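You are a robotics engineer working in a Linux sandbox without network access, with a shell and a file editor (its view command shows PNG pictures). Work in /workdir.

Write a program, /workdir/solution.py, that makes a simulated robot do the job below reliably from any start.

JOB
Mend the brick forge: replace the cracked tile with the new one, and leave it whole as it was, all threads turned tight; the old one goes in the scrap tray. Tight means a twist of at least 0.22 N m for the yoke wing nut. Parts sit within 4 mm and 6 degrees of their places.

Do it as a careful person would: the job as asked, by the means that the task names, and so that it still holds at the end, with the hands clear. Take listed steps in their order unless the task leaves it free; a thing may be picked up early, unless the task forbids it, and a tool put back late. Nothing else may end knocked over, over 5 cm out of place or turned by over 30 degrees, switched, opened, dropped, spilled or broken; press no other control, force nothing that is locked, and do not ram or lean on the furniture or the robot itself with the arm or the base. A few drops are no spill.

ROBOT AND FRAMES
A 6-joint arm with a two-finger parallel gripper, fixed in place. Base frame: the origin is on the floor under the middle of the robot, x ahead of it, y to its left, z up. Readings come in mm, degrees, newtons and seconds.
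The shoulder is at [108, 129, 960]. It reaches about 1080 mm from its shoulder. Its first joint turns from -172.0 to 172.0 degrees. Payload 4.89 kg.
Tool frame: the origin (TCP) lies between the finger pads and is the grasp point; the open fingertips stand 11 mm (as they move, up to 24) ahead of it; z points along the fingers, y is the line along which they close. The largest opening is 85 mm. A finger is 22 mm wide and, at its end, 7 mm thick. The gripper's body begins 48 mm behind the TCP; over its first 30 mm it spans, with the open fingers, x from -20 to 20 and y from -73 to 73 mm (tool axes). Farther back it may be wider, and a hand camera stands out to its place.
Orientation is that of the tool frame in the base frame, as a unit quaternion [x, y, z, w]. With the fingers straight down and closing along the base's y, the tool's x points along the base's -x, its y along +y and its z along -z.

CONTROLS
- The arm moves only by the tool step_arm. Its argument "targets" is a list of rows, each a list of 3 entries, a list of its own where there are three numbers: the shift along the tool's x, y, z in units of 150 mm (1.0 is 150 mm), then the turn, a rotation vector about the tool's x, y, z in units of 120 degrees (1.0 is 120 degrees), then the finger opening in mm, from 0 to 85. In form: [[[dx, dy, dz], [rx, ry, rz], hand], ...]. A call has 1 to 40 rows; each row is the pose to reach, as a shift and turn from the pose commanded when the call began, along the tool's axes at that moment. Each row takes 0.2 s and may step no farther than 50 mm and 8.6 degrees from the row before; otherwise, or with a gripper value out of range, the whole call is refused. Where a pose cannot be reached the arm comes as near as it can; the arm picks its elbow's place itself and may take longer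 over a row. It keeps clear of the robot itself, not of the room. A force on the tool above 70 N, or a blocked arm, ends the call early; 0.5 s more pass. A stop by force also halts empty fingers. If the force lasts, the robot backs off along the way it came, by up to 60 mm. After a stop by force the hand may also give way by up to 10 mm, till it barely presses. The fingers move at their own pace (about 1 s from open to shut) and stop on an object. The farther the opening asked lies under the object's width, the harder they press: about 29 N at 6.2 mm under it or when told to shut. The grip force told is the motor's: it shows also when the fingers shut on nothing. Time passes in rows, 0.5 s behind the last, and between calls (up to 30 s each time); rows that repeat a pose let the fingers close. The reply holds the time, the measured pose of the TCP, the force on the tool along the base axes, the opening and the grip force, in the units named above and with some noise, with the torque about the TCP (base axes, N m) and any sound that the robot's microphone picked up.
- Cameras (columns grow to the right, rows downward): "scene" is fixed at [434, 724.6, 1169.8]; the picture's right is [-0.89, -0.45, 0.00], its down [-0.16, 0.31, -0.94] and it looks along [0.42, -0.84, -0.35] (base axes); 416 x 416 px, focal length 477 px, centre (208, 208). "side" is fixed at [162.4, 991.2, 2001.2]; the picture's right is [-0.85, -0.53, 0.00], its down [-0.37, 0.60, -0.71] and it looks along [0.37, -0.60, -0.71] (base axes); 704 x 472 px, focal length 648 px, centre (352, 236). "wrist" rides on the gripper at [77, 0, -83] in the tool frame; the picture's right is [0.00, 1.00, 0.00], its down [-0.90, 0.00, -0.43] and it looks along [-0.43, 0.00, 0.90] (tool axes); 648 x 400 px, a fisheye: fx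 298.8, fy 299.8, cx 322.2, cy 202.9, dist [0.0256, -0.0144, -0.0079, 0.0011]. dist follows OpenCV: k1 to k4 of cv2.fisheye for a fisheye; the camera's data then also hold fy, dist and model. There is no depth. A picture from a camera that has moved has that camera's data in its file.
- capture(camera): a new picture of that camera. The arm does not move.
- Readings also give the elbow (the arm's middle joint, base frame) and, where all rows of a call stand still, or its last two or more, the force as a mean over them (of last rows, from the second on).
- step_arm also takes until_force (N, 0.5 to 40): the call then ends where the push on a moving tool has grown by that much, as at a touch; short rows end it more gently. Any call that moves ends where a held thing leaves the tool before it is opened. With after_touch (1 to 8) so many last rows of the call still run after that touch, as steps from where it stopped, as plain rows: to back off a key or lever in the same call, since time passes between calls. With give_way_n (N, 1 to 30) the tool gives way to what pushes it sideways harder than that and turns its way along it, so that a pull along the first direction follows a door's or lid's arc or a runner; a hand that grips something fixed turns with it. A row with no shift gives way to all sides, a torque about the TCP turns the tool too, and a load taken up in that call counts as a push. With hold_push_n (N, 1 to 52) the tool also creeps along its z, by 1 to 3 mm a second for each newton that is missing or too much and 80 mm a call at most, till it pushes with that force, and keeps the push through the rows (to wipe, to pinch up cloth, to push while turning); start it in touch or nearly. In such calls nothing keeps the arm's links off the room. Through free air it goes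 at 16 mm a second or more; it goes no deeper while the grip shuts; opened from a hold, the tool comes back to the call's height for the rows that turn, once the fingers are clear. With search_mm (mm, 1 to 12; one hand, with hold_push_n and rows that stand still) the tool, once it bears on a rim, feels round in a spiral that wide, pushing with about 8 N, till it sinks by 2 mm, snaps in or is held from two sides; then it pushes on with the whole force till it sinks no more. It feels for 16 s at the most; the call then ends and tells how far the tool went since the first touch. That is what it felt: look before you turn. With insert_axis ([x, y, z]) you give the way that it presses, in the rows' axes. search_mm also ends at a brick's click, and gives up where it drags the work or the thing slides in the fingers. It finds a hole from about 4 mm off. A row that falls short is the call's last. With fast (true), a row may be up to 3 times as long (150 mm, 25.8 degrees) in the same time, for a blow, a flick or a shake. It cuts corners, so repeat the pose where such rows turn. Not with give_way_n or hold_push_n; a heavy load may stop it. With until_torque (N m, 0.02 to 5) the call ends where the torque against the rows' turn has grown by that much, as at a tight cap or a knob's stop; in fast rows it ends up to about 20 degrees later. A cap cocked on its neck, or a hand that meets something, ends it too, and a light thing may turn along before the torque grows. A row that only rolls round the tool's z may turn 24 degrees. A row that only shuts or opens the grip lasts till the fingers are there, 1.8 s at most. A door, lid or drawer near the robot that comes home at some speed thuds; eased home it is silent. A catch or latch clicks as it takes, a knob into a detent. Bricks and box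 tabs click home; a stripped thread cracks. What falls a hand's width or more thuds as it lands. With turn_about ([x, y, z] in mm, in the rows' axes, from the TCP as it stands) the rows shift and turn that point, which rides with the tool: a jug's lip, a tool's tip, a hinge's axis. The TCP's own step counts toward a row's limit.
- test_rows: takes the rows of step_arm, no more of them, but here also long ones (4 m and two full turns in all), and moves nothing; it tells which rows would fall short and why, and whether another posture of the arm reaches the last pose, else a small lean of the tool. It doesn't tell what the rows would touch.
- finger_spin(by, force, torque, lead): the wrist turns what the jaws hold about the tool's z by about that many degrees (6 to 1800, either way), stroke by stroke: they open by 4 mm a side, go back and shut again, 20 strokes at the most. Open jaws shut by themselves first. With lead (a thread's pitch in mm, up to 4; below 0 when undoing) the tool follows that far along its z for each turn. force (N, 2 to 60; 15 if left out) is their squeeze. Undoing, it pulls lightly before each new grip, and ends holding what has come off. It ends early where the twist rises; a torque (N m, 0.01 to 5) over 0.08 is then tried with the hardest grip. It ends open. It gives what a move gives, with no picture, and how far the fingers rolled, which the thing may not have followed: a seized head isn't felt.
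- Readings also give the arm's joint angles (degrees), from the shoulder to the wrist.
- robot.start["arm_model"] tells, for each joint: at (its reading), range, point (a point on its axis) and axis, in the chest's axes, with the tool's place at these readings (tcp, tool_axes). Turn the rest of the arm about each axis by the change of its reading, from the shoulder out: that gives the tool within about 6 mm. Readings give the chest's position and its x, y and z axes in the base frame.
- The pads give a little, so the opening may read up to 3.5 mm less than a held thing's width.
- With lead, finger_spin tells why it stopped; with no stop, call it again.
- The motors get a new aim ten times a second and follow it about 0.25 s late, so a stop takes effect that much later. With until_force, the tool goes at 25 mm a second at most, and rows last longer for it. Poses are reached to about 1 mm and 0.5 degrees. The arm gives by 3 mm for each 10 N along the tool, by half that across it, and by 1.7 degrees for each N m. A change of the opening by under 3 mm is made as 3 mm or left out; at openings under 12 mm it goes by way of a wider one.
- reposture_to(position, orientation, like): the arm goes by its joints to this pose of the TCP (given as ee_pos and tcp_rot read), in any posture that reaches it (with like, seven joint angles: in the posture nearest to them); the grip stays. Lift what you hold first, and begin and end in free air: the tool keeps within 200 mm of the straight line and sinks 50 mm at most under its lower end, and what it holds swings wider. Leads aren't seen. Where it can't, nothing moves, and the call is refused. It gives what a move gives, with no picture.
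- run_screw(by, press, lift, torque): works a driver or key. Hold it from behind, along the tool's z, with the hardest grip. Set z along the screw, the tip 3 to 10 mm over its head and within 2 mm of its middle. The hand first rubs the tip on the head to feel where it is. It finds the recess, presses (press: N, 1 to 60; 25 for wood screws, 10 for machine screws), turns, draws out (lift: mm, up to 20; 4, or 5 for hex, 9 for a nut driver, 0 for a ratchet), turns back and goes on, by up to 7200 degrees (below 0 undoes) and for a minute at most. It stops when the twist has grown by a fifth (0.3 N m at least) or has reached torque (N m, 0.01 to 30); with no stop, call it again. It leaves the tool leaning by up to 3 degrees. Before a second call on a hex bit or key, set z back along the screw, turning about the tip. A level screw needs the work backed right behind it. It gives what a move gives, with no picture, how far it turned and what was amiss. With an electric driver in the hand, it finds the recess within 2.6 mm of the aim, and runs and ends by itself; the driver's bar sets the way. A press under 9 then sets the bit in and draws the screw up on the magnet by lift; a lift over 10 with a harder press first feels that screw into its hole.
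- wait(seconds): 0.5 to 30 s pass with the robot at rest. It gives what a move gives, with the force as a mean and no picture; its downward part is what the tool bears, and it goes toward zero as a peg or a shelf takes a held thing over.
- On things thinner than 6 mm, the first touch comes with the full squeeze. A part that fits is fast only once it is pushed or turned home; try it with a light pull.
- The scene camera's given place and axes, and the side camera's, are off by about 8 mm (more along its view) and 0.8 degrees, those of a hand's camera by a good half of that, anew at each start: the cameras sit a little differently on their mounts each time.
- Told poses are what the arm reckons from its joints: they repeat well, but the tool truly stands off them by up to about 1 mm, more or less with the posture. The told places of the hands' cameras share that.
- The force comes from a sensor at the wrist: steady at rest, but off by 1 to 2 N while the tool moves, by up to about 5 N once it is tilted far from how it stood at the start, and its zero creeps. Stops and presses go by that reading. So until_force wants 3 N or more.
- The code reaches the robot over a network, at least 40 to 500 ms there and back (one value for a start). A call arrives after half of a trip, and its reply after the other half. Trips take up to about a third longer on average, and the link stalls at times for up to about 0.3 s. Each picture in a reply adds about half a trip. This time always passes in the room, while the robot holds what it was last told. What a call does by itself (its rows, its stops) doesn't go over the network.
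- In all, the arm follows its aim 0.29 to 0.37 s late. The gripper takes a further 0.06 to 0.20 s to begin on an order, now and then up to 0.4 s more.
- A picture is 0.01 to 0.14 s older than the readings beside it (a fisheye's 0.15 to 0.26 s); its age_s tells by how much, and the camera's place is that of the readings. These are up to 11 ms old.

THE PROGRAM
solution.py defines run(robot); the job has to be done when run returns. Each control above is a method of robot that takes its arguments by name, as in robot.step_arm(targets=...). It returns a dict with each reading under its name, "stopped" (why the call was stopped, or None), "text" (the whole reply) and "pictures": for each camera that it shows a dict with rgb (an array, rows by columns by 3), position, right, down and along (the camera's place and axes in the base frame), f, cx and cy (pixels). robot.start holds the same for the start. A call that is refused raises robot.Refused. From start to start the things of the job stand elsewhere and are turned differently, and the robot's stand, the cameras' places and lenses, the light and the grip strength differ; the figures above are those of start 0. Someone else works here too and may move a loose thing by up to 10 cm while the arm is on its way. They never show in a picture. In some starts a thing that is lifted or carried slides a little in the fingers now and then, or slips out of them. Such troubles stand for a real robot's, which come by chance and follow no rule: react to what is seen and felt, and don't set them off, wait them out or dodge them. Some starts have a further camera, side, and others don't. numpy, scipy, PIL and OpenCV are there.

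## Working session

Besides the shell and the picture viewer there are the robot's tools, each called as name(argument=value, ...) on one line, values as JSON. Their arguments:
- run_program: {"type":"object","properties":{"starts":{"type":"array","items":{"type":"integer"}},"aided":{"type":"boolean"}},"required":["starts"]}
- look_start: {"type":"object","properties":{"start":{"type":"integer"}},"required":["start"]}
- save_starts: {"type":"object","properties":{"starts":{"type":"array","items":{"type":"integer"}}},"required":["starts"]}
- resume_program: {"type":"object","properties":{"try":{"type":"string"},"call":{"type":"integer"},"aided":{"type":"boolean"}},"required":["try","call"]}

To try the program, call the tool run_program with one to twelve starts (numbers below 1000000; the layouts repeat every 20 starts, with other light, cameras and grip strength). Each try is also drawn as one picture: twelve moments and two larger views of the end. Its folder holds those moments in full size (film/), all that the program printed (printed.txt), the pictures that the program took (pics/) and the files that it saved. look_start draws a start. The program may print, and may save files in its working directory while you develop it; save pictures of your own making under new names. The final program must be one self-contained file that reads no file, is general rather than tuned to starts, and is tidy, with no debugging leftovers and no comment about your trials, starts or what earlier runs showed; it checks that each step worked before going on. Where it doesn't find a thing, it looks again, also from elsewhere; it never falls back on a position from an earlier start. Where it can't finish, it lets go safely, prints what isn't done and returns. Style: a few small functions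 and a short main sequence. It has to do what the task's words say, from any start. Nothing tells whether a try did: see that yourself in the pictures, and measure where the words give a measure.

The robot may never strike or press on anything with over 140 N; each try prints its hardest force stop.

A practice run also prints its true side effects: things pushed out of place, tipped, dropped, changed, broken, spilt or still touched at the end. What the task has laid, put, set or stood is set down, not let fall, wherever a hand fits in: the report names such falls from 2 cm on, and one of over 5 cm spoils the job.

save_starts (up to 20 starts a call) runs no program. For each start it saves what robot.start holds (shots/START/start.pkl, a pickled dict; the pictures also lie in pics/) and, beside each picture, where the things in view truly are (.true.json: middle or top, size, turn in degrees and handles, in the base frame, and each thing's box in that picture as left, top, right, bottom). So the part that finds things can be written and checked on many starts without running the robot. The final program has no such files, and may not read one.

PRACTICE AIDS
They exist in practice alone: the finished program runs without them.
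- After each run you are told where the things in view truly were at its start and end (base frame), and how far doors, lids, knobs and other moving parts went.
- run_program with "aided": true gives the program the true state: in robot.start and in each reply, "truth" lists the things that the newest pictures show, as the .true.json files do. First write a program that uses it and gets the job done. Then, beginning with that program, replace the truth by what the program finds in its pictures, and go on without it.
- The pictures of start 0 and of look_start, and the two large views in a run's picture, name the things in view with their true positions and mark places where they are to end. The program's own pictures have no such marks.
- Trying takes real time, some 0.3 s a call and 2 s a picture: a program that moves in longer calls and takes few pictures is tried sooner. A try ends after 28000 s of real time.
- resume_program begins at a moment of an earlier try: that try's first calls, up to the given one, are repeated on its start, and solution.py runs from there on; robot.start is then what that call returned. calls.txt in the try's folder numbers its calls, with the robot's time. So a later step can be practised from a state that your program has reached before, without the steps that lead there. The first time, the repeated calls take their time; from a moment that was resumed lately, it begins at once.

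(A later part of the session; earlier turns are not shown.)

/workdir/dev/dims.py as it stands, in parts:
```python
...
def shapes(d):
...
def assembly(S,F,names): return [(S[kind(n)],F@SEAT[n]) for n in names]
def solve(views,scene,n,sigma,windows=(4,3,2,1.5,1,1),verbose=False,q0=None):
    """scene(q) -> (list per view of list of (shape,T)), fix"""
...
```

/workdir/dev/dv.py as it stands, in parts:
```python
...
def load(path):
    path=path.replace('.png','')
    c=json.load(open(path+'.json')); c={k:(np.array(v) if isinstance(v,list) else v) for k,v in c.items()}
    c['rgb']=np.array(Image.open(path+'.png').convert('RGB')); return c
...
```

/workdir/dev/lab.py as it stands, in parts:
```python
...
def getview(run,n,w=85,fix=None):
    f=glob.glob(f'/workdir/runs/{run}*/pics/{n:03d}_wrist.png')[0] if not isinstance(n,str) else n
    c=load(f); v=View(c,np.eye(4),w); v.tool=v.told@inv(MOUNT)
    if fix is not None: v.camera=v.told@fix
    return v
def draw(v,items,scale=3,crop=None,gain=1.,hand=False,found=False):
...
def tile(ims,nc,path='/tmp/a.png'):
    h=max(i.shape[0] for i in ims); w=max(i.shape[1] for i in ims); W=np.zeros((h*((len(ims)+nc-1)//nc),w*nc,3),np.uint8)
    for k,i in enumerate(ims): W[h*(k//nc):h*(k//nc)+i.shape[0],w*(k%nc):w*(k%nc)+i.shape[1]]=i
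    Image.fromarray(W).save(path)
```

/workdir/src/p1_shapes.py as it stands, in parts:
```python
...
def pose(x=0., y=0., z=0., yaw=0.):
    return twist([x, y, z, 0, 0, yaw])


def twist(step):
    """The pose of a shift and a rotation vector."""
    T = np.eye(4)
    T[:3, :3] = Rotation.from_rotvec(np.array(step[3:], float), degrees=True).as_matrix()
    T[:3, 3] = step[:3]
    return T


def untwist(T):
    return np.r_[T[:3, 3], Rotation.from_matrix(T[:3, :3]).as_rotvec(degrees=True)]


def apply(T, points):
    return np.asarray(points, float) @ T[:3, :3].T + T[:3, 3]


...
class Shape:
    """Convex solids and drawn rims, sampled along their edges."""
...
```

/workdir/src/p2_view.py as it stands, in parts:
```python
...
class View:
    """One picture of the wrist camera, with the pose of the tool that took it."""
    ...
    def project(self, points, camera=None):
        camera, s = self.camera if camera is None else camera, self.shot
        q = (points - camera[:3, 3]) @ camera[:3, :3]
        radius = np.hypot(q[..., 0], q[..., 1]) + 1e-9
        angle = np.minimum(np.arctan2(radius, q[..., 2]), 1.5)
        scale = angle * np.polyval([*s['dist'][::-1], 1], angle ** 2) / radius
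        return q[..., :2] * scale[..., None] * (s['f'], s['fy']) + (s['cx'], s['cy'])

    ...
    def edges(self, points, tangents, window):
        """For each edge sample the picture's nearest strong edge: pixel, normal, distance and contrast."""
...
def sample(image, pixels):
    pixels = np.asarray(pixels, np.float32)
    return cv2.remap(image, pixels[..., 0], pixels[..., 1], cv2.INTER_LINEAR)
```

View /tmp/a.png

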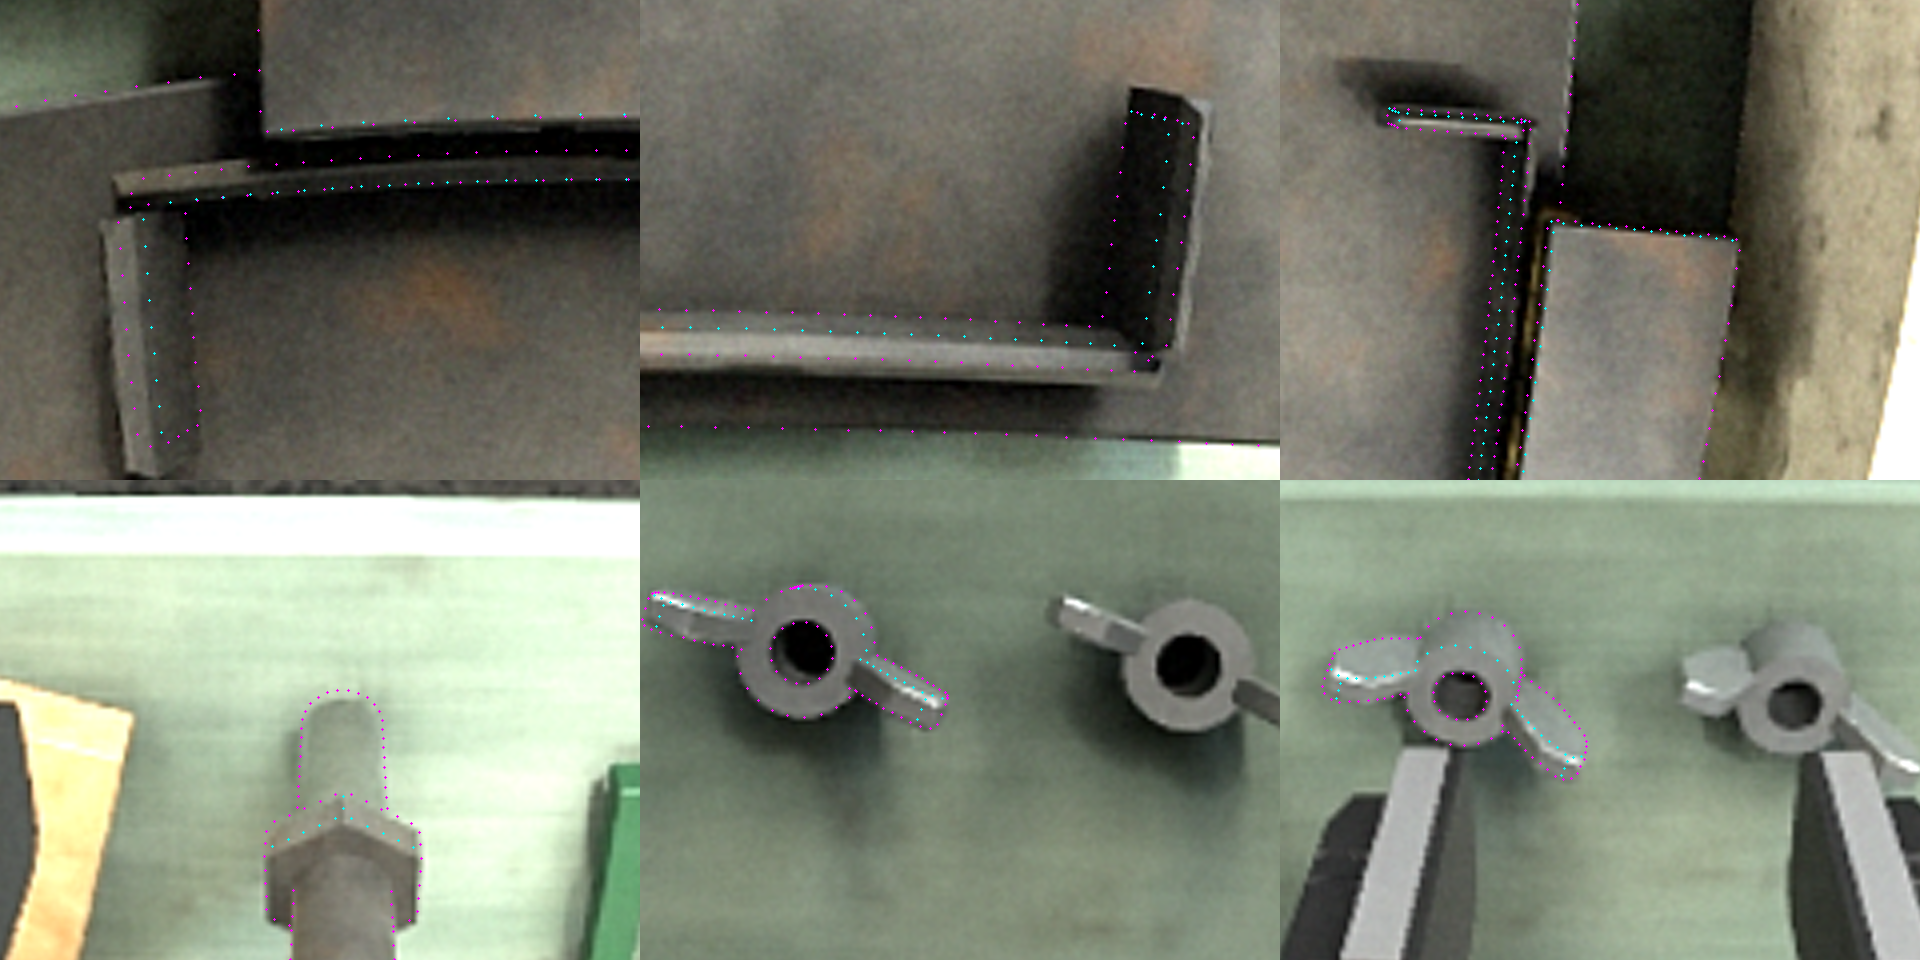

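```bash
cd /workdir/dev; cat > t4.py <<'E'
from dims import *
np.set_printoptions(precision=2,suppress=True,linewidth=220)
S=shapes(D)
NOM=np.eye(4); NOM[:3,:3]=np.array([[0, 1, 0], [-0.9027, 0, -0.4304], [-0.4304, 0, 0.9027]]).T; NOM[:3,:3]=Rotation.from_matrix(NOM[:3,:3]).as_matrix(); NOM[:3,3]=77,0,-83.8
names=['frame','wallL','wallR','roof','yoke','nutL','nutR']
out={}
for s in [0,1,2,3,4,5,7,10,12,13,14,19]:
    log=pickle.load(open(f'/workdir/runs/011_start{s}/log.pkl','rb'))
    fs=sorted(glob.glob(f'/workdir/runs/011_start{s}/pics/*wrist.png'))[1:]
    T={t['name']:t for t in log[0][3]}
    F0=pose(*T['roof brick']['centre'][:2],740,T['roof brick']['yaw']+90); N0=pose(*T['new tile']['centre'][:2],740,T['new tile']['yaw']+90)
    line=f'{s:2d}'
    for mode in 'ab':
        views=[]
        for l,f in zip(log,fs):
            Tt=np.eye(4); Tt[:3,:3]=Rotation.from_quat(l[1]).as_matrix(); Tt[:3,3]=l[0]
            v=View(load(f),Tt,85)
            if mode=='b': v.told=Tt@NOM
            views.append(v)
        def scene(q):
            it=assembly(S,F0@pose(q[0],q[1],0,q[2]),names+['burner'])+[(S['tile'],N0@pose(q[9],q[10],0,q[11]))]
            return [it]*7,twist(q[3:9])
        q,m,obs=solve(views[:7],scene,12,[9,9,5,5,5,5,1,1,1,9,9,5],(8,8,6,4,3,2,1.5,1,1,1))
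        it,fix=scene(q); per=[]
        for v in views[:7]:
            qq,_,_=solve([v],lambda p:([assembly(S,it[0][0][1]@pose(p[0],p[1],p[3],p[2]),names+['burner'])],fix),4,[9,9,5,5],(1.5,1,1)); per.append(qq)
        qq,_,_=solve([views[8]],lambda p:([[(S['tile'],it[0][-1][1]@pose(p[0],p[1],p[3],p[2]))]],fix),4,[9,9,5,5],(2,1.5,1,1))
        line+=f' | {mode} m{m:.2f} F{q[:3]} sd{np.std(per,0)} close{qq}'
        if mode=='a': out[s]=(fix,it[0][0][1],it[0][-1][1]); cal=q[3:9]
    print(line,cal,flush=True)
pickle.dump(out,open('cal011.pkl','wb'))
E
time python3 t4.py
```

```text
 0 | a m0.37 F[0.48 0.23 0.15] sd[0.28 0.11 0.06 0.34] close[ 1.12  0.06 -0.01 -0.74] | b m0.36 F[-0.04  0.17  0.15] sd[0.15 0.07 0.06 0.37] close[ 1.03  0.34  0.07 -0.57] [-0.09 -3.34 -2.81  0.14 -0.02  0.12]
 1 | a m0.37 F[-1.07  0.46 -0.21] sd[0.24 0.23 0.05 0.3 ] close[ 0.79  0.01 -0.11 -0.52] | b m0.39 F[-0.44  0.71 -0.3 ] sd[0.33 0.31 0.05 0.31] close[ 0.28 -0.16 -0.12 -0.88] [-1.74 -0.96 -2.32 -0.37 -0.11 -0.18]
 2 | a m0.43 F[-0.65  0.33  0.34] sd[0.18 0.16 0.06 0.29] close[ 0.39 -0.68  0.   -0.18] | b m0.45 F[-0.07  0.4   0.36] sd[0.24 0.25 0.06 0.42] close[ 0.2  -0.16 -0.05 -0.71] [ 0.59 -5.32 -2.57  0.21 -0.01 -0.2 ]
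 3 | a m0.37 F[ 1.18  0.69 -0.38] sd[0.17 0.22 0.07 0.39] close[ 1.08  0.09  0.01 -0.81] | b m0.37 F[ 0.02  0.41 -0.46] sd[0.18 0.32 0.04 0.43] close[ 0.68  0.12  0.02 -0.92] [-0.95 -0.91 -3.51  0.03  0.39 -0.21]
 4 | a m0.69 F[0.64 1.01 0.14] sd[0.49 0.56 0.15 1.24] close[ 0.01  0.02  0.07 -1.1 ] | b m0.67 F[1.37 0.52 0.17] sd[0.46 0.5  0.14 1.23] close[-0.7  -0.03  0.03 -1.34] [ 3.77  2.91  0.92  0.1   1.3  -0.65]
 5 | a m0.35 F[-0.22  0.05 -0.06] sd[0.22 0.15 0.05 0.37] close[-0.25  0.14 -0.1  -0.9 ] | b m0.34 F[ 0.34  0.46 -0.06] sd[0.19 0.17 0.05 0.3 ] close[-0.73  0.33  0.01 -0.71] [ 0.35  1.12  7.81 -0.45  0.33 -0.03]
 7 | a m0.46 F[ 0.39 -1.31  0.  ] sd[0.18 0.26 0.09 0.39] close[ 0.16  0.31 -0.14 -0.46] | b m0.44 F[-0.33 -0.78  0.06] sd[0.15 0.28 0.09 0.34] close[ 0.27 -0.54 -0.17 -0.41] [ 2.13  6.07  3.81  0.21 -0.3   0.2 ]
10 | a m0.38 F[ 0.71 -0.11  0.49] sd[0.37 0.22 0.07 0.4 ] close[ 1.19  0.38 -0.03 -0.87] | b m0.36 F[ 0.06 -0.15  0.4 ] sd[0.24 0.22 0.07 0.27] close[ 0.68 -0.17 -0.14 -0.88] [-0.56 -0.08 -8.52 -0.02  0.39 -0.07]
12 | a m0.33 F[0.99 0.57 0.45] sd[0.14 0.15 0.06 0.34] close[-0.96 -0.19 -0.03 -0.69] | b m0.33 F[0.24 0.43 0.41] sd[0.14 0.23 0.07 0.38] close[-0.87 -0.16 -0.01 -0.73] [ 2.04  3.72 -1.26 -0.23  0.2   0.32]
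13 | a m0.36 F[-0.92 -0.12 -0.2 ] sd[0.21 0.24 0.05 0.3 ] close[-0.95  0.18 -0.01 -0.9 ] | b m0.37 F[ 0.3  -0.19 -0.16] sd[0.19 0.24 0.07 0.39] close[-0.42  0.61 -0.04 -0.83] [ 3.31 -1.98  0.96 -0.13  0.04 -0.1 ]
14 | a m0.36 F[ 0.1  -1.13  0.3 ] sd[0.1  0.25 0.04 0.29] close[-1.07 -0.5  -0.01 -0.8 ] | b m0.37 F[0.42 0.06 0.28] sd[0.12 0.27 0.07 0.35] close[-1.09 -0.16 -0.01 -0.96] [ 0.88  2.45 -3.25  0.36  0.64 -0.45]
19 | a m0.44 F[ 0.26 -0.79  0.3 ] sd[0.16 0.13 0.04 0.21] close[-0.52 -0.32 -0.05 -0.49] | b m0.44 F[-0.16 -0.4   0.29] sd[0.11 0.12 0.05 0.2 ] close[-0.1  -0.3  -0.06 -0.83] [-0.5  -2.68  6.19  0.4  -0.21 -0.43]
real	1m2.538s
user	1m24.596s
sys	0m0.445s
```

```bash
cd /workdir/dev; cat > t5.py <<'E'
from dims import *
np.set_printoptions(precision=2,suppress=True,linewidth=250)
cal=pickle.load(open('cal011.pkl','rb'))
rng=np.random.default_rng(0)
for s,(fix,F,N) in cal.items():
    log=pickle.load(open(f'/workdir/runs/011_start{s}/log.pkl','rb'))
    fs=sorted(glob.glob(f'/workdir/runs/011_start{s}/pics/*wrist.png'))[1:]
    tr=[t for t in log[0][3] if t['name']=='scrap tray'][0]['top']
    def col(i,T,xs,ys,z):
        v=getview(0,fs[i],85,fix); P=np.c_[rng.uniform(*xs,200),rng.uniform(*ys,200),np.full(200,z)]
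        return sample(v.rgb,v.project(apply(T,P))[None])[0]
    B=pose(tr[0],tr[1],740)
    C=dict(bench=col(0,B,(-190,-130),(-80,100),0),tile=col(7,N,(-60,60),(-20,20),20),roof=col(3,F,(-70,-40),(-45,45),130),wallf=col(6,F,(-75,-75),(28,50),80),yoke=col(3,F,(-15,15),(45,55),135),brass=col(3,F,(-15,-9),(-8,8),256),tray=col(1,B,(-80,80),(-35,35),4),frame=col(3,F,(-120,-90),(-30,30),46))
    ch=lambda c:np.log((c[:,[0,2]]+4)/(c[:,[1]]+4))
    b=np.median(ch(C['bench']),0); L=np.median(C['bench'][:,1])
    print(f'{s:2d}',np.median(C['bench'],0).round(),b,ch(C['bench']).std(0),' '.join(f'{k}{np.r_[np.median(ch(c),0)-b,np.median(c[:,1])/L]}' for k,c in list(C.items())[1:]))
E
python3 t5.py
```

```text
 0 [ 95. 109.  95.] [-0.13 -0.13] [0.01 0.01] tile[ 0.31 -0.25  1.33] roof[ 0.15 -0.01  1.47] wallf[0.13 0.03 2.  ] yoke[-0.15  0.33  0.48] brass[ 0.28 -0.65  0.65] tray[ 0.97 -0.03  0.32] frame[0.12 0.05 0.47]
 1 [87. 94. 81.] [-0.07 -0.14] [0.01 0.01] tile[ 0.3  -0.24  1.77] roof[ 0.15 -0.01  1.86] wallf[0.13 0.02 2.16] yoke[-0.15  0.34  0.63] brass[ 0.33 -0.74  0.68] tray[ 0.99 -0.04  0.38] frame[0.12 0.05 0.63]
 2 [90. 93. 81.] [-0.03 -0.14] [0.01 0.01] tile[ 0.3  -0.24  1.54] roof[0.14 0.   1.51] wallf[0.1  0.05 2.22] yoke[-0.17  0.33  0.44] brass[ 0.29 -0.67  0.58] tray[ 1.01 -0.04  0.32] frame[0.13 0.05 0.5 ]
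 3 [ 97. 106.  87.] [-0.08 -0.18] [0.01 0.01] tile[ 0.3  -0.22  1.77] roof[0.14 0.01 1.53] wallf[0.09 0.08 2.19] yoke[-0.15  0.35  0.59] brass[ 0.28 -0.63  0.7 ] tray[ 0.99 -0.04  0.34] frame[0.11 0.06 0.48]
 4 [113. 123. 101.] [-0.08 -0.18] [0.01 0.01] tile[ 0.31 -0.25  1.28] roof[ 0.14 -0.02  1.35] wallf[0.11 0.04 2.02] yoke[-0.16  0.34  0.43] brass[ 0.31 -0.72  0.56] tray[ 0.93 -0.02  0.36] frame[0.11 0.05 0.45]
 5 [ 98. 107.  97.] [-0.09 -0.1 ] [0.01 0.01] tile[ 0.31 -0.23  1.39] roof[ 0.15 -0.01  1.46] wallf[0.13 0.01 1.39] yoke[-0.14  0.34  0.52] brass[ 0.32 -0.71  0.56] tray[ 0.98 -0.02  0.32] frame[0.12 0.06 0.46]
 7 [84. 93. 83.] [-0.11 -0.11] [0.01 0.01] tile[ 0.31 -0.25  1.39] roof[ 0.15 -0.02  1.46] wallf[0.13 0.02 2.  ] yoke[-0.17  0.34  0.47] brass[ 0.29 -0.69  0.55] tray[ 0.96 -0.02  0.38] frame[0.12 0.06 0.48]
10 [ 94. 104.  88.] [-0.1  -0.16] [0.01 0.01] tile[ 0.32 -0.24  1.15] roof[0.14 0.   1.1 ] wallf[0.12 0.03 1.81] yoke[-0.19  0.36  0.33] brass[ 0.29 -0.73  0.47] tray[ 0.99 -0.03  0.29] frame[0.11 0.05 0.36]
12 [ 96. 100.  81.] [-0.05 -0.21] [0.01 0.02] tile[ 0.31 -0.26  1.47] roof[ 0.15 -0.02  1.57] wallf[0.13 0.02 1.89] yoke[-0.14  0.32  0.5 ] brass[ 0.32 -0.75  0.59] tray[ 1.02 -0.07  0.31] frame[0.13 0.03 0.49]
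13 [109. 116.  97.] [-0.06 -0.17] [0.01 0.01] tile[ 0.31 -0.24  1.33] roof[ 0.15 -0.01  1.46] wallf[0.11 0.03 1.97] yoke[-0.14  0.33  0.47] brass[ 0.34 -0.77  0.54] tray[ 1.01 -0.04  0.32] frame[0.13 0.04 0.5 ]
14 [89. 94. 79.] [-0.05 -0.17] [0.01 0.01] tile[ 0.31 -0.24  1.67] roof[ 0.15 -0.02  1.51] wallf[0.1  0.04 2.16] yoke[-0.15  0.33  0.52] brass[ 0.35 -0.79  0.58] tray[ 0.99 -0.06  0.35] frame[0.13 0.04 0.46]
19 [79. 86. 70.] [-0.07 -0.2 ] [0.01 0.01] tile[ 0.31 -0.23  1.72] roof[ 0.15 -0.01  1.58] wallf[0.09 0.06 1.79] yoke[-0.14  0.34  0.57] brass[ 0.26 -0.68  0.61] tray[ 1.02 -0.04  0.35] frame[0.11 0.07 0.44]
```

```bash
cd /workdir/dev; cat ex7.py | cut -c1-220; echo ------; cat ex8.py | cut -c1-220; echo -----; cut -c1-200 ../runs/009_start15/printed.txt | head -50; cut -c1-200 ../runs/010_start15/printed.txt | head -30
```

```text
def run(robot):
    a = Arm(robot); a.w = 0; a.yaw = 90
    n = np.array([760.5, 165.7, 0])
    a.go(n + [0, 0, 926], down(90), step=5, hold=2)
    def servo(p, tag=''):
        out = []
        for k in range(4):
            a.sync(); a.go(p, down(90), hold=1); e = np.array(a.last['ee_pos']) - p; out.append(e.round(1).tolist())
            if np.abs(e[:2]).max() < 0.21: break
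        print('servo', tag, out)
    for off in [(0, 0), (1, 0), (0, 1), (-1.6, 0), (0, -1.6), (2.2, 0)]:
        servo(n + [off[0], off[1], 925], off)
        brief(a.go(a.p + [0, 0, -20], step=4, until_force=6), 'down'); tru(a.pic(), 'nut')
        a.go(n + [off[0], off[1], 925], step=6)
    servo(n + [2, 2, 923])
    r = robot.step_arm(targets=[[[0, 0, 0], [0, 0, 0], 0]] * 5, hold_push_n=8, search_mm=4); print(r['text']); a.last = r; a.sync(); tru(a.pic(), 'nut')
    brief(a.go(a.p + [0, 0, -20], step=4, until_force=4), 'down')
    n[:2] = a.p[:2]; z = a.p[2]; a.R = down(90)
    for k in range(18):
        y = 90
        for j in range(1 if k < 11 else 4):
            y -= 180 if k < 11 else 45
            brief(path(a, [(a.p - [0, 0, .6 if k < 11 else .15], a.yaw, 0, 0), (a.p - [0, 0, .6 if k < 11 else .15], y, 0, 2)], until_torque=0.25), 'turn %d %d' % (k, y))
            if a.last['stopped']: break
        tru(a.pic(), 'nut')
        if a.last['stopped']: print(a.last['text']); break
        z = a.last['ee_pos'][2]
        path(a, [(a.p, -90, 34, 0), (n + [0, 0, z + 26], -90, 34, 1), (n + [0, 0, z + 26], 90, 34, 1), (n + [0, 0, z], 90, 34, 1), (n + [0, 0, z], 90, 0, 1)])
    for k in range(4):
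        brief(path(a, [(a.p, a.yaw - 3, 0, 3)]), 'more %.1f' % a.yaw); tru(a.pic(), 'nut')
------
def run(robot):
    a = Arm(robot); a.w = 0; a.yaw = 44.8; a.R = down(44.8)
    for k in range(22):
        r = path(a, [(a.p, a.yaw - 4, 0, 2)]); 
        t = [t for t in (a.pic() if k % 2 else r)['truth'] if 'nut' in t['name'] and t['centre'][1] > 100]
        print('%.1f' % a.yaw, r['ft_torque'], r['gripper_width'], r['contact_force'], t[0]['yaw'] if t else None, t[0]['centre'] if t else None, [k for k in r if 'sound' in k or 'heard' in k])
        if r['ft_torque'][2] > 0.7: break
    print(r['text'])
-----
servo (0, 0) [[0.1, -0.1, 0.5]]
down time: 215.2|p: [760.4, 165.4, 908.9]|F: [0.1, 0.3, 1.8]|T: [-0.1, 0.0, 0.01]|w: 15.7|stopped in row 5: Fe
    yoke wing nut [760.0, 166.0, 893.0] [40.0, 17.0, 22.0] 68.0 0 {}
    yoke wing nut [760.0, 6.0, 886.0] [40.0, 17.0, 22.0] -90.0 0 {}
servo (1, 0) [[-0.3, -0.7, -0.4], [0.2, -0.2, -0.5]]
down time: 220.4|p: [761.3, 165.7, 921.5]|F: [-0.6, -0.6, -0.3]|T: [0.11, 0.05, -0.02]|w: 15.7|stopped in row 4: Fe
    yoke wing nut [761.0, 166.0, 906.0] [40.0, 17.0, 22.0] 68.0 0 {}
    yoke wing nut [760.0, 6.0, 886.0] [40.0, 17.0, 22.0] -90.0 0 {}
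servo (0, 1) [[0.2, -0.6, -0.2], [-0.5, 0.0, -0.2], [0.4, 0.3, 0.4], [0.2, 0.0, -0.1]]
down time: 228.2|p: [760.2, 165.8, 909.3]|F: [0.4, -0.6, 2.1]|T: [-0.04, 0.01, 0.0]|w: 15.7|stopped in row 5: Fe
    yoke wing nut [760.0, 166.0, 893.0] [40.0, 17.0, 22.0] 68.0 0 {}
    yoke wing nut [760.0, 6.0, 886.0] [40.0, 17.0, 22.0] -90.0 0 {}
servo (-1.6, 0) [[0.9, -0.1, 0.0], [-0.6, -0.2, -0.2], [0.8, -0.2, 0.4], [-0.5, -0.4, 0.4]]
down time: 235.7|p: [758.4, 165.5, 922.8]|F: [0.0, 0.4, 1.2]|T: [-0.04, -0.06, 0.0]|w: 15.7|stopped in row 3: Fe
    yoke wing nut [758.0, 166.0, 907.0] [40.0, 17.0, 22.0] 68.0 0 {}
    yoke wing nut [760.0, 6.0, 886.0] [40.0, 17.0, 22.0] -90.0 0 {}
servo (0, -1.6) [[0.0, 0.4, -0.1], [0.1, -0.3, 0.6], [-0.2, -0.6, -0.4], [0.4, 0.1, -0.2]]
down time: 242.8|p: [761.0, 164.1, 922.7]|F: [0.5, -0.4, 1.6]|T: [0.08, 0.0, 0.0]|w: 15.7|stopped in row 3: Fe
    yoke wing nut [761.0, 165.0, 907.0] [40.0, 17.0, 22.0] 68.0 0 {}
    yoke wing nut [760.0, 6.0, 886.0] [40.0, 17.0, 22.0] -90.0 0 {}
servo (2.2, 0) [[-0.5, 0.3, 0.6], [0.3, -0.7, -0.5], [-0.5, 0.0, 0.7], [1.0, -0.1, -0.9]]
down time: 250.1|p: [763.5, 165.8, 922.7]|F: [0.7, 1.0, 1.2]|T: [-0.12, 0.04, 0.0]|w: 15.7|stopped in row 3: Fe
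    yoke wing nut [764.0, 166.0, 907.0] [40.0, 17.0, 22.0] 68.0 0 {}
    yoke wing nut [760.0, 6.0, 886.0] [40.0, 17.0, 22.0] -90.0 0 {}
servo  [[0.0, -0.5, 0.0], [-0.1, 0.9, 0.0], [0.1, -0.8, -0.3], [0.0, 0.8, -0.5]]
time: 263.2
ee_pos: [760.0, 166.0, 909.1]
tcp_rot: [0.707, -0.707, 0.001, -0.002]
contact_force: [0.4, -0.5, 2.2]
mean force: [-0.1, 0.22, 7.1]
ft_torque: [0.04, -0.01, -0.01]
gripper_width: 15.7
grip_force: 32.9
joint angles: [2.6, 35.4, 0.0, 78.1, 113.7, 90.0, -87.4]
elbow: [305.0, 17.9, 1307.0]
joints allow a turn about the tool's z of: [260.0, -80.0]
the tool went since the first touch: [-2.4, -2.6, -13.4]
chest position: [-0.0, 0.2, 960.3]
chest axes: [[1.0, 0.0, 0.0], [0.0, 1.0, 0.0], [0.0, 0.0, 1.0]]
stopped in row 5: it sank and bears again, or is held from two sides; the commanded pose is now the measured one
    yoke wing nut [760.0, 166.0, 893.0] [40.0, 17.0, 22.0] 68.0 0 {}
    yoke wing nut [760.0, 6.0, 886.0] [40.0, 17.0, 22.0] -90.0 0 {}
down time: 264.5|p: [760.0, 166.0, 909.1]|F: [0.2, -0.5, 2.0]|T: [0.08, 0.01, -0.01]|w: 15.7|stopped in row 3: Fe
turn 0 -90 time: 267.5|p: [760.3, 165.3, 908.5]|F: [-2.6, -1.5, 1.1]|Fm: [-2.35, -1.93, 0.81]|T: [-0.17, -0.03, 0.03]|w: 15.7
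    yoke wing nut [760.0, 166.0, 893.0] [40.0, 17.0, 22.0] -112.0 0 {}
    yoke wing nut [760.0, 6.0, 886.0] [40.0, 17.0, 22.0] -90.0 0 {}
turn 1 -90 time: 276.7|p: [760.0, 165.4, 907.6]|F: [-1.9, -2.3, 0.4]|Fm: [-2.3, -2.01, 0.64]|T: [-0.13, 0.18, 0.04]|w: 15.7
    yoke wing nut [760.0, 166.0, 892.0] [40.0, 17.0, 22.0] 67.0 0 {}
    yoke wing nut [760.0, 6.0, 886.0] [40.0, 17.0, 22.0] -90.0 0 {}
turn 2 -90 time: 285.6|p: [760.0, 165.4, 907.1]|F: [-2.4, -1.3, 1.6]|Fm: [-2.29, -1.55, 1.25]|T: [-0.21, 0.12, 0.03]|w: 15.7
40.8 [0.01, -0.02, 0.15] 16.6 [-0.3, 0.0, 0.8] 39.0 [760.0, 166.0, 886.0] []
36.8 [-0.01, -0.02, 0.13] 16.6 [-0.3, -0.3, 1.4] 39.0 [760.0, 166.0, 886.0] []
32.8 [0.01, -0.07, 0.1] 16.6 [-0.5, -0.3, 0.8] 39.0 [760.0, 166.0, 886.0] []
28.8 [-0.05, 0.06, 0.03] 16.6 [-0.2, 0.2, 0.6] 39.0 [760.0, 166.0, 886.0] []
24.8 [0.0, -0.03, -0.01] 16.3 [0.3, -0.1, 0.9] 39.0 [760.0, 166.0, 886.0] []
20.8 [0.03, 0.04, -0.06] 16.3 [0.8, -0.2, 0.8] 39.0 [760.0, 166.0, 886.0] []
16.8 [0.0, 0.06, 0.01] 16.0 [-0.3, 0.0, 0.8] 39.0 [760.0, 166.0, 886.0] []
12.8 [0.06, 0.0, 0.14] 15.7 [-0.1, -0.3, 0.5] 39.0 [760.0, 166.0, 886.0] []
8.8 [-0.05, 0.12, 0.3] 16.0 [-0.3, 0.1, 1.4] 38.0 [760.0, 166.0, 886.0] []
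4.8 [-0.1, -0.12, 0.37] 16.0 [0.4, 0.4, 0.8] 35.0 [760.0, 166.0, 886.0] []
0.8 [-0.11, -0.02, 0.49] 16.3 [1.0, 0.4, 0.8] 32.0 [760.0, 166.0, 886.0] []
-3.2 [0.1, -0.12, 0.46] 16.3 [0.1, -0.9, 0.4] 29.0 [760.0, 166.0, 886.0] []
-7.2 [-0.02, 0.22, 0.47] 16.3 [-0.5, -0.6, 1.5] 25.0 [760.0, 166.0, 886.0] []
-11.2 [-0.15, 0.01, 0.61] 16.6 [2.1, 0.5, 1.0] 22.0 [760.0, 166.0, 886.0] []
-15.2 [0.27, -0.24, 0.65] 16.6 [-0.6, -1.2, 1.8] 19.0 [760.0, 166.0, 886.0] []
-19.2 [-0.1, 0.32, 0.72] 17.3 [1.6, -0.2, 0.5] 15.0 [760.0, 166.0, 886.0] []
time: 407.3
ee_pos: [760.0, 165.7, 900.6]
tcp_rot: [0.137, 0.991, 0.0, 0.001]
contact_force: [1.6, -0.2, 0.5]
mean force: [0.05, -0.54, 1.2]
ft_torque: [-0.1, 0.32, 0.72]
gripper_width: 17.3
grip_force: 33.2
joint angles: [2.6, 36.0, 0.0, 78.4, 114.4, 90.1, 18.3]
elbow: [308.9, 17.9, 1304.0]
joints allow a turn about the tool's z of: [150.0, -190.0]
chest position: [-0.0, 0.2, 960.3]
chest axes: [[1.0, 0.0, 0.0], [0.0, 1.0, 0.0], [0.0, 0.0, 1.0]]
```

```bash
cd /workdir/dev; cat > t6.py <<'E'
from dims import *
np.set_printoptions(precision=2,suppress=True,linewidth=220)
S=shapes(D)
NOM=np.eye(4); NOM[:3,:3]=np.array([[0, 1, 0], [-0.9027, 0, -0.4304], [-0.4304, 0, 0.9027]]).T; NOM[:3,:3]=Rotation.from_matrix(NOM[:3,:3]).as_matrix(); NOM[:3,3]=77,0,-83.8
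names=['frame','wallL','wallR','roof','yoke','nutL','nutR']
out={}; ims=[]
for s in [0,1,2,3,4,5,7,10,12,13,14,19]:
    log=pickle.load(open(f'/workdir/runs/011_start{s}/log.pkl','rb'))
    fs=sorted(glob.glob(f'/workdir/runs/011_start{s}/pics/*wrist.png'))[1:]
    T={t['name']:t for t in log[0][3]}
    F0=pose(*T['roof brick']['centre'][:2],740,T['roof brick']['yaw']+90)
    views=[]
    for l,f in zip(log,fs):
        Tt=np.eye(4); Tt[:3,:3]=Rotation.from_quat(l[1]).as_matrix(); Tt[:3,3]=l[0]
        v=View(load(f),Tt,85); v.told=Tt@NOM; views.append(v)
    def scene(q):
        it=assembly(S,F0@pose(q[0],q[1],0,q[2]),names)
        return [it]*6,twist(q[3:9])
    q,m,obs=solve(views[:6],scene,9,[9,9,5,5,5,5,1,1,1],(12,12,8,8,8,6,6,4,4,3,2,1.5,1,1,1))
    it,fix=scene(q); out[s]=(NOM@fix,it[0][0][1]); print(s,m.round(2),untwist(NOM@fix@inv(NOM)),(NOM@fix)[:3,3],[l[2] for l in log[:2]])
    if len(ims)<4:
        v=views[0]; v.hand=Shape([box((0,1),(0,1),(-300,-299))])
        pads=Shape([box((-11,11),(42.5*k,50*k),(-26.5,11)) for k in (-1,1)],spacing=1.5)
        ims+=[draw(v,[(pads,v.tool)],4,b,2) for b in [(130,250,250,370),(400,250,520,370)]]
pickle.dump(out,open('cal011b.pkl','wb')); tile(ims,4)
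E
time python3 t6.py
```

```text
0 0.4 [ 4.18  0.05 -0.93 -0.03  0.16  0.03] [ 80.95   0.04 -84.95] [85.1, 85.1]
1 0.39 [ 1.27 -2.06 -2.07  0.17 -0.37  0.06] [ 78.81  -1.73 -85.37] [85.2, 85.2]
2 0.47 [ 6.41  0.93  0.48  0.04  0.11 -0.21] [ 83.25   0.71 -83.47] [85.0, 85.0]
3 0.39 [ 2.28 -0.39 -2.93 -0.36  0.02 -0.25] [ 79.24  -1.25 -86.76] [85.1, 85.1]
4 0.41 [-1.89 11.39 -0.34 -0.05  0.06 -0.87] [ 75.01  10.16 -84.22] [85.1, 85.1]
5 0.36 [-5.44  1.1   5.82 -0.27 -0.38 -0.15] [ 72.11   0.5  -77.47] [85.3, 85.3]
7 0.47 [-6.64  0.93  0.71  0.03  0.11  0.26] [ 70.19   1.33 -83.24] [85.2, 85.2]
10 0.39 [ 4.02  0.55 -7.83 -0.29 -0.17 -0.15] [ 81.26  -0.07 -91.41] [85.2, 85.2]
12 0.34 [-3.48  2.28 -3.11 -0.34 -0.21  0.09] [ 73.82   1.9  -86.63] [85.1, 85.1]
13 0.38 [ 1.18  3.25  1.26 -0.02 -0.1  -0.15] [ 78.33   3.02 -82.4 ] [85.3, 85.3]
14 0.39 [-0.65  2.57 -3.47 -0.31  0.37 -0.64] [ 75.81   1.26 -87.76] [85.3, 85.3]
19 0.46 [ 0.17 -0.73  7.57  0.4   0.45 -0.23] [ 76.52  -0.45 -76.83] [85.1, 85.1]
real	0m23.602s
user	0m40.971s
sys	0m0.317s
```

View /tmp/a.png

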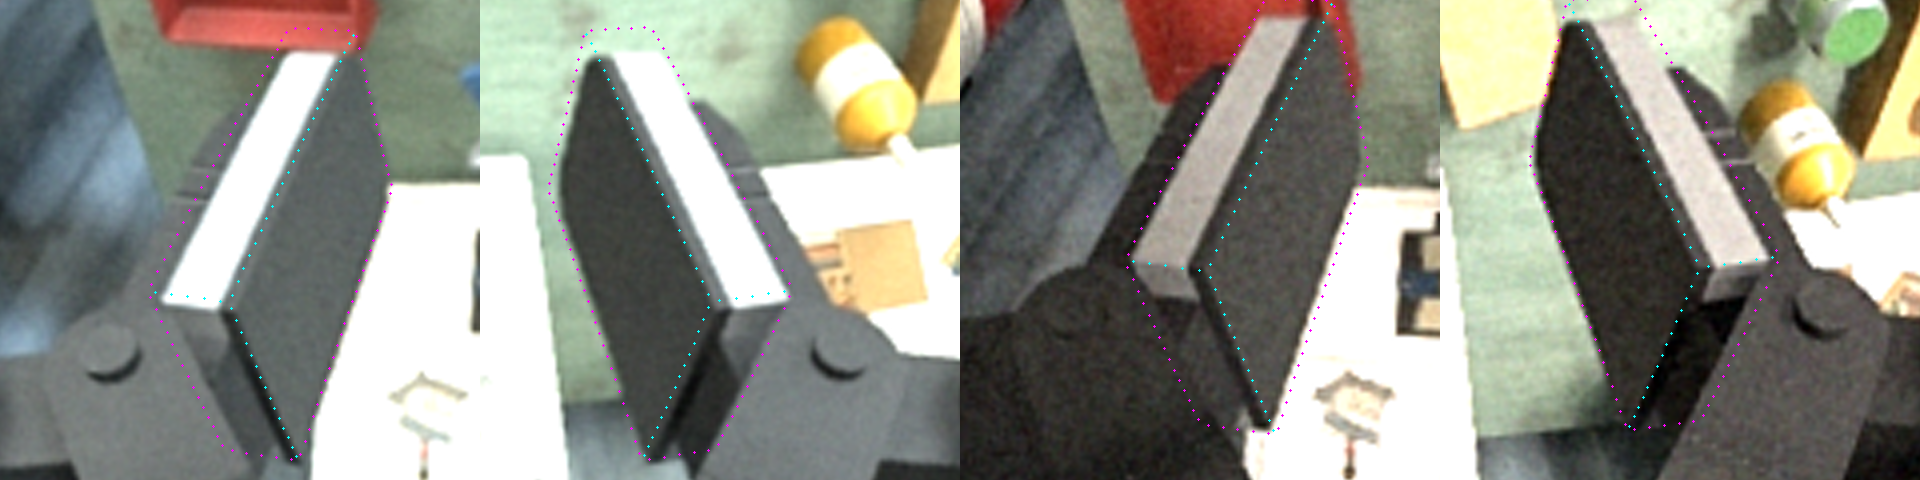

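```bash
cd /workdir/dev; cat > t7.py <<'E'
from dims import *
np.set_printoptions(precision=2,suppress=True,linewidth=220)
cal=pickle.load(open('cal011b.pkl','rb'))
allv={}
for s,(M,F) in cal.items():
    fs=sorted(glob.glob(f'/workdir/runs/011_start{s}/pics/*wrist.png'))[1:7]
    vs=[]
    for f in fs:
        v=View(load(f),np.eye(4),85); v.told=M; v.camera=M; v.hand=Shape([box((0,1),(0,1),(-300,-299))]); vs.append(v)
    allv[s]=vs
def strip(y0,y1,z0,z1,x=11):
    P=[];Tn=[];W=[]
    for k in (-1,1):
        for i,(a,b,n) in enumerate([((y0,z0),(y0,z1),12),((y1,z0),(y1,z1),12),((y0,z0),(y1,z0),4),((y0,z1),(y1,z1),4)]):
            a=np.array([x,k*a[0],a[1]]);b=np.array([x,k*b[0],b[1]])
            for t in (np.arange(n)+1)/(n+1): P.append(a+(b-a)*t); Tn.append((b-a)/np.linalg.norm(b-a))
    return np.array(P),np.array(Tn)
def fitq(vs,model,n,wins):
    q=np.zeros(n)
    for w in wins:
        P,Tn=model(q); ob=[v.edges(P,Tn,w) for v in vs]
        res=lambda q:np.concatenate([np.minimum(c/1.2,1)/np.sqrt(1+(sh/(.5*w))**2)*((v.project(model(q)[0])-px)*nm).sum(1) for v,(px,nm,sh,c) in zip(vs,ob)]+[q*.02])
        r=res(q); J=np.array([(res(q+1e-3*e)-r)/1e-3 for e in np.eye(n)]).T; q=q-np.linalg.lstsq(J,r,rcond=None)[0]
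    return q,np.median(np.abs(np.concatenate([o[2] for o in ob])))
g0=np.array([43.7,49.3,-26.5,7.5]); Q=[]
for s,vs in allv.items():
    q,m=fitq(vs,lambda q:(strip(*(g0+q[:4]))[0]+[0,q[4],0],strip(*g0)[1]),5,(2,2,1.5,1,1)); Q.append(q); print(s,g0+q[:4],q[4].round(2),m.round(2))
g=g0+np.median(Q,0)[:4]; print(g); P,Tn=strip(*g)
for s,vs in allv.items():
    q,m=fitq(vs,lambda q:(P+q,Tn),3,(2,2,1.5,1,1)); q2,m2=fitq(vs,lambda q:(P+[0,0,q[0]],Tn),1,(2,2,1.5,1,1)); print(s,q,m.round(2),q2,m2.round(2))
E
time python3 t7.py
```

```text
0 [ 43.73  48.85 -27.48   6.71] 0.42 0.07
1 [ 44.13  49.23 -26.6    7.55] -0.31 0.1
2 [ 44.2   49.46 -27.02   7.5 ] -0.18 0.12
3 [ 43.88  48.94 -26.67   7.27] 0.1 0.05
4 [ 43.94  48.99 -27.15   7.02] 0.18 0.06
5 [ 43.9   49.02 -27.33   6.69] 0.43 0.07
7 [ 43.76  48.99 -27.29   6.55] -0.51 0.11
10 [ 44.1   49.2  -26.93   7.33] 0.17 0.07
12 [ 43.74  48.75 -27.5    6.24] 0.13 0.06
13 [ 44.18  49.26 -27.07   7.15] -0.16 0.07
14 [ 43.93  49.02 -27.42   6.58] 0.07 0.06
19 [ 43.91  49.13 -26.92   7.32] 0.05 0.1
[ 43.92  49.02 -27.11   7.09]
0 [-0.27  0.42 -0.13] 0.1 [-0.38] 0.61
1 [ 0.31 -0.31  0.16] 0.1 [0.48] 0.41
2 [ 0.55 -0.17 -0.33] 0.19 [0.22] 0.65
3 [-0.09  0.1   0.46] 0.06 [0.38] 0.22
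4 [-0.    0.18 -0.04] 0.07 [-0.05] 0.38
5 [-0.01  0.43 -0.22] 0.08 [-0.24] 0.98
7 [-0.13 -0.52 -0.19] 0.25 [-0.39] 1.05
10 [ 0.28  0.17 -0.1 ] 0.07 [0.21] 0.29
12 [-0.31  0.12 -0.18] 0.09 [-0.48] 0.45
13 [ 0.35 -0.15 -0.29] 0.07 [0.05] 0.37
14 [-0.    0.07 -0.34] 0.06 [-0.34] 0.17
19 [0.07 0.05 0.14] 0.18 [0.2] 0.19
real	0m3.775s
user	0m3.695s
sys	0m0.272s
```

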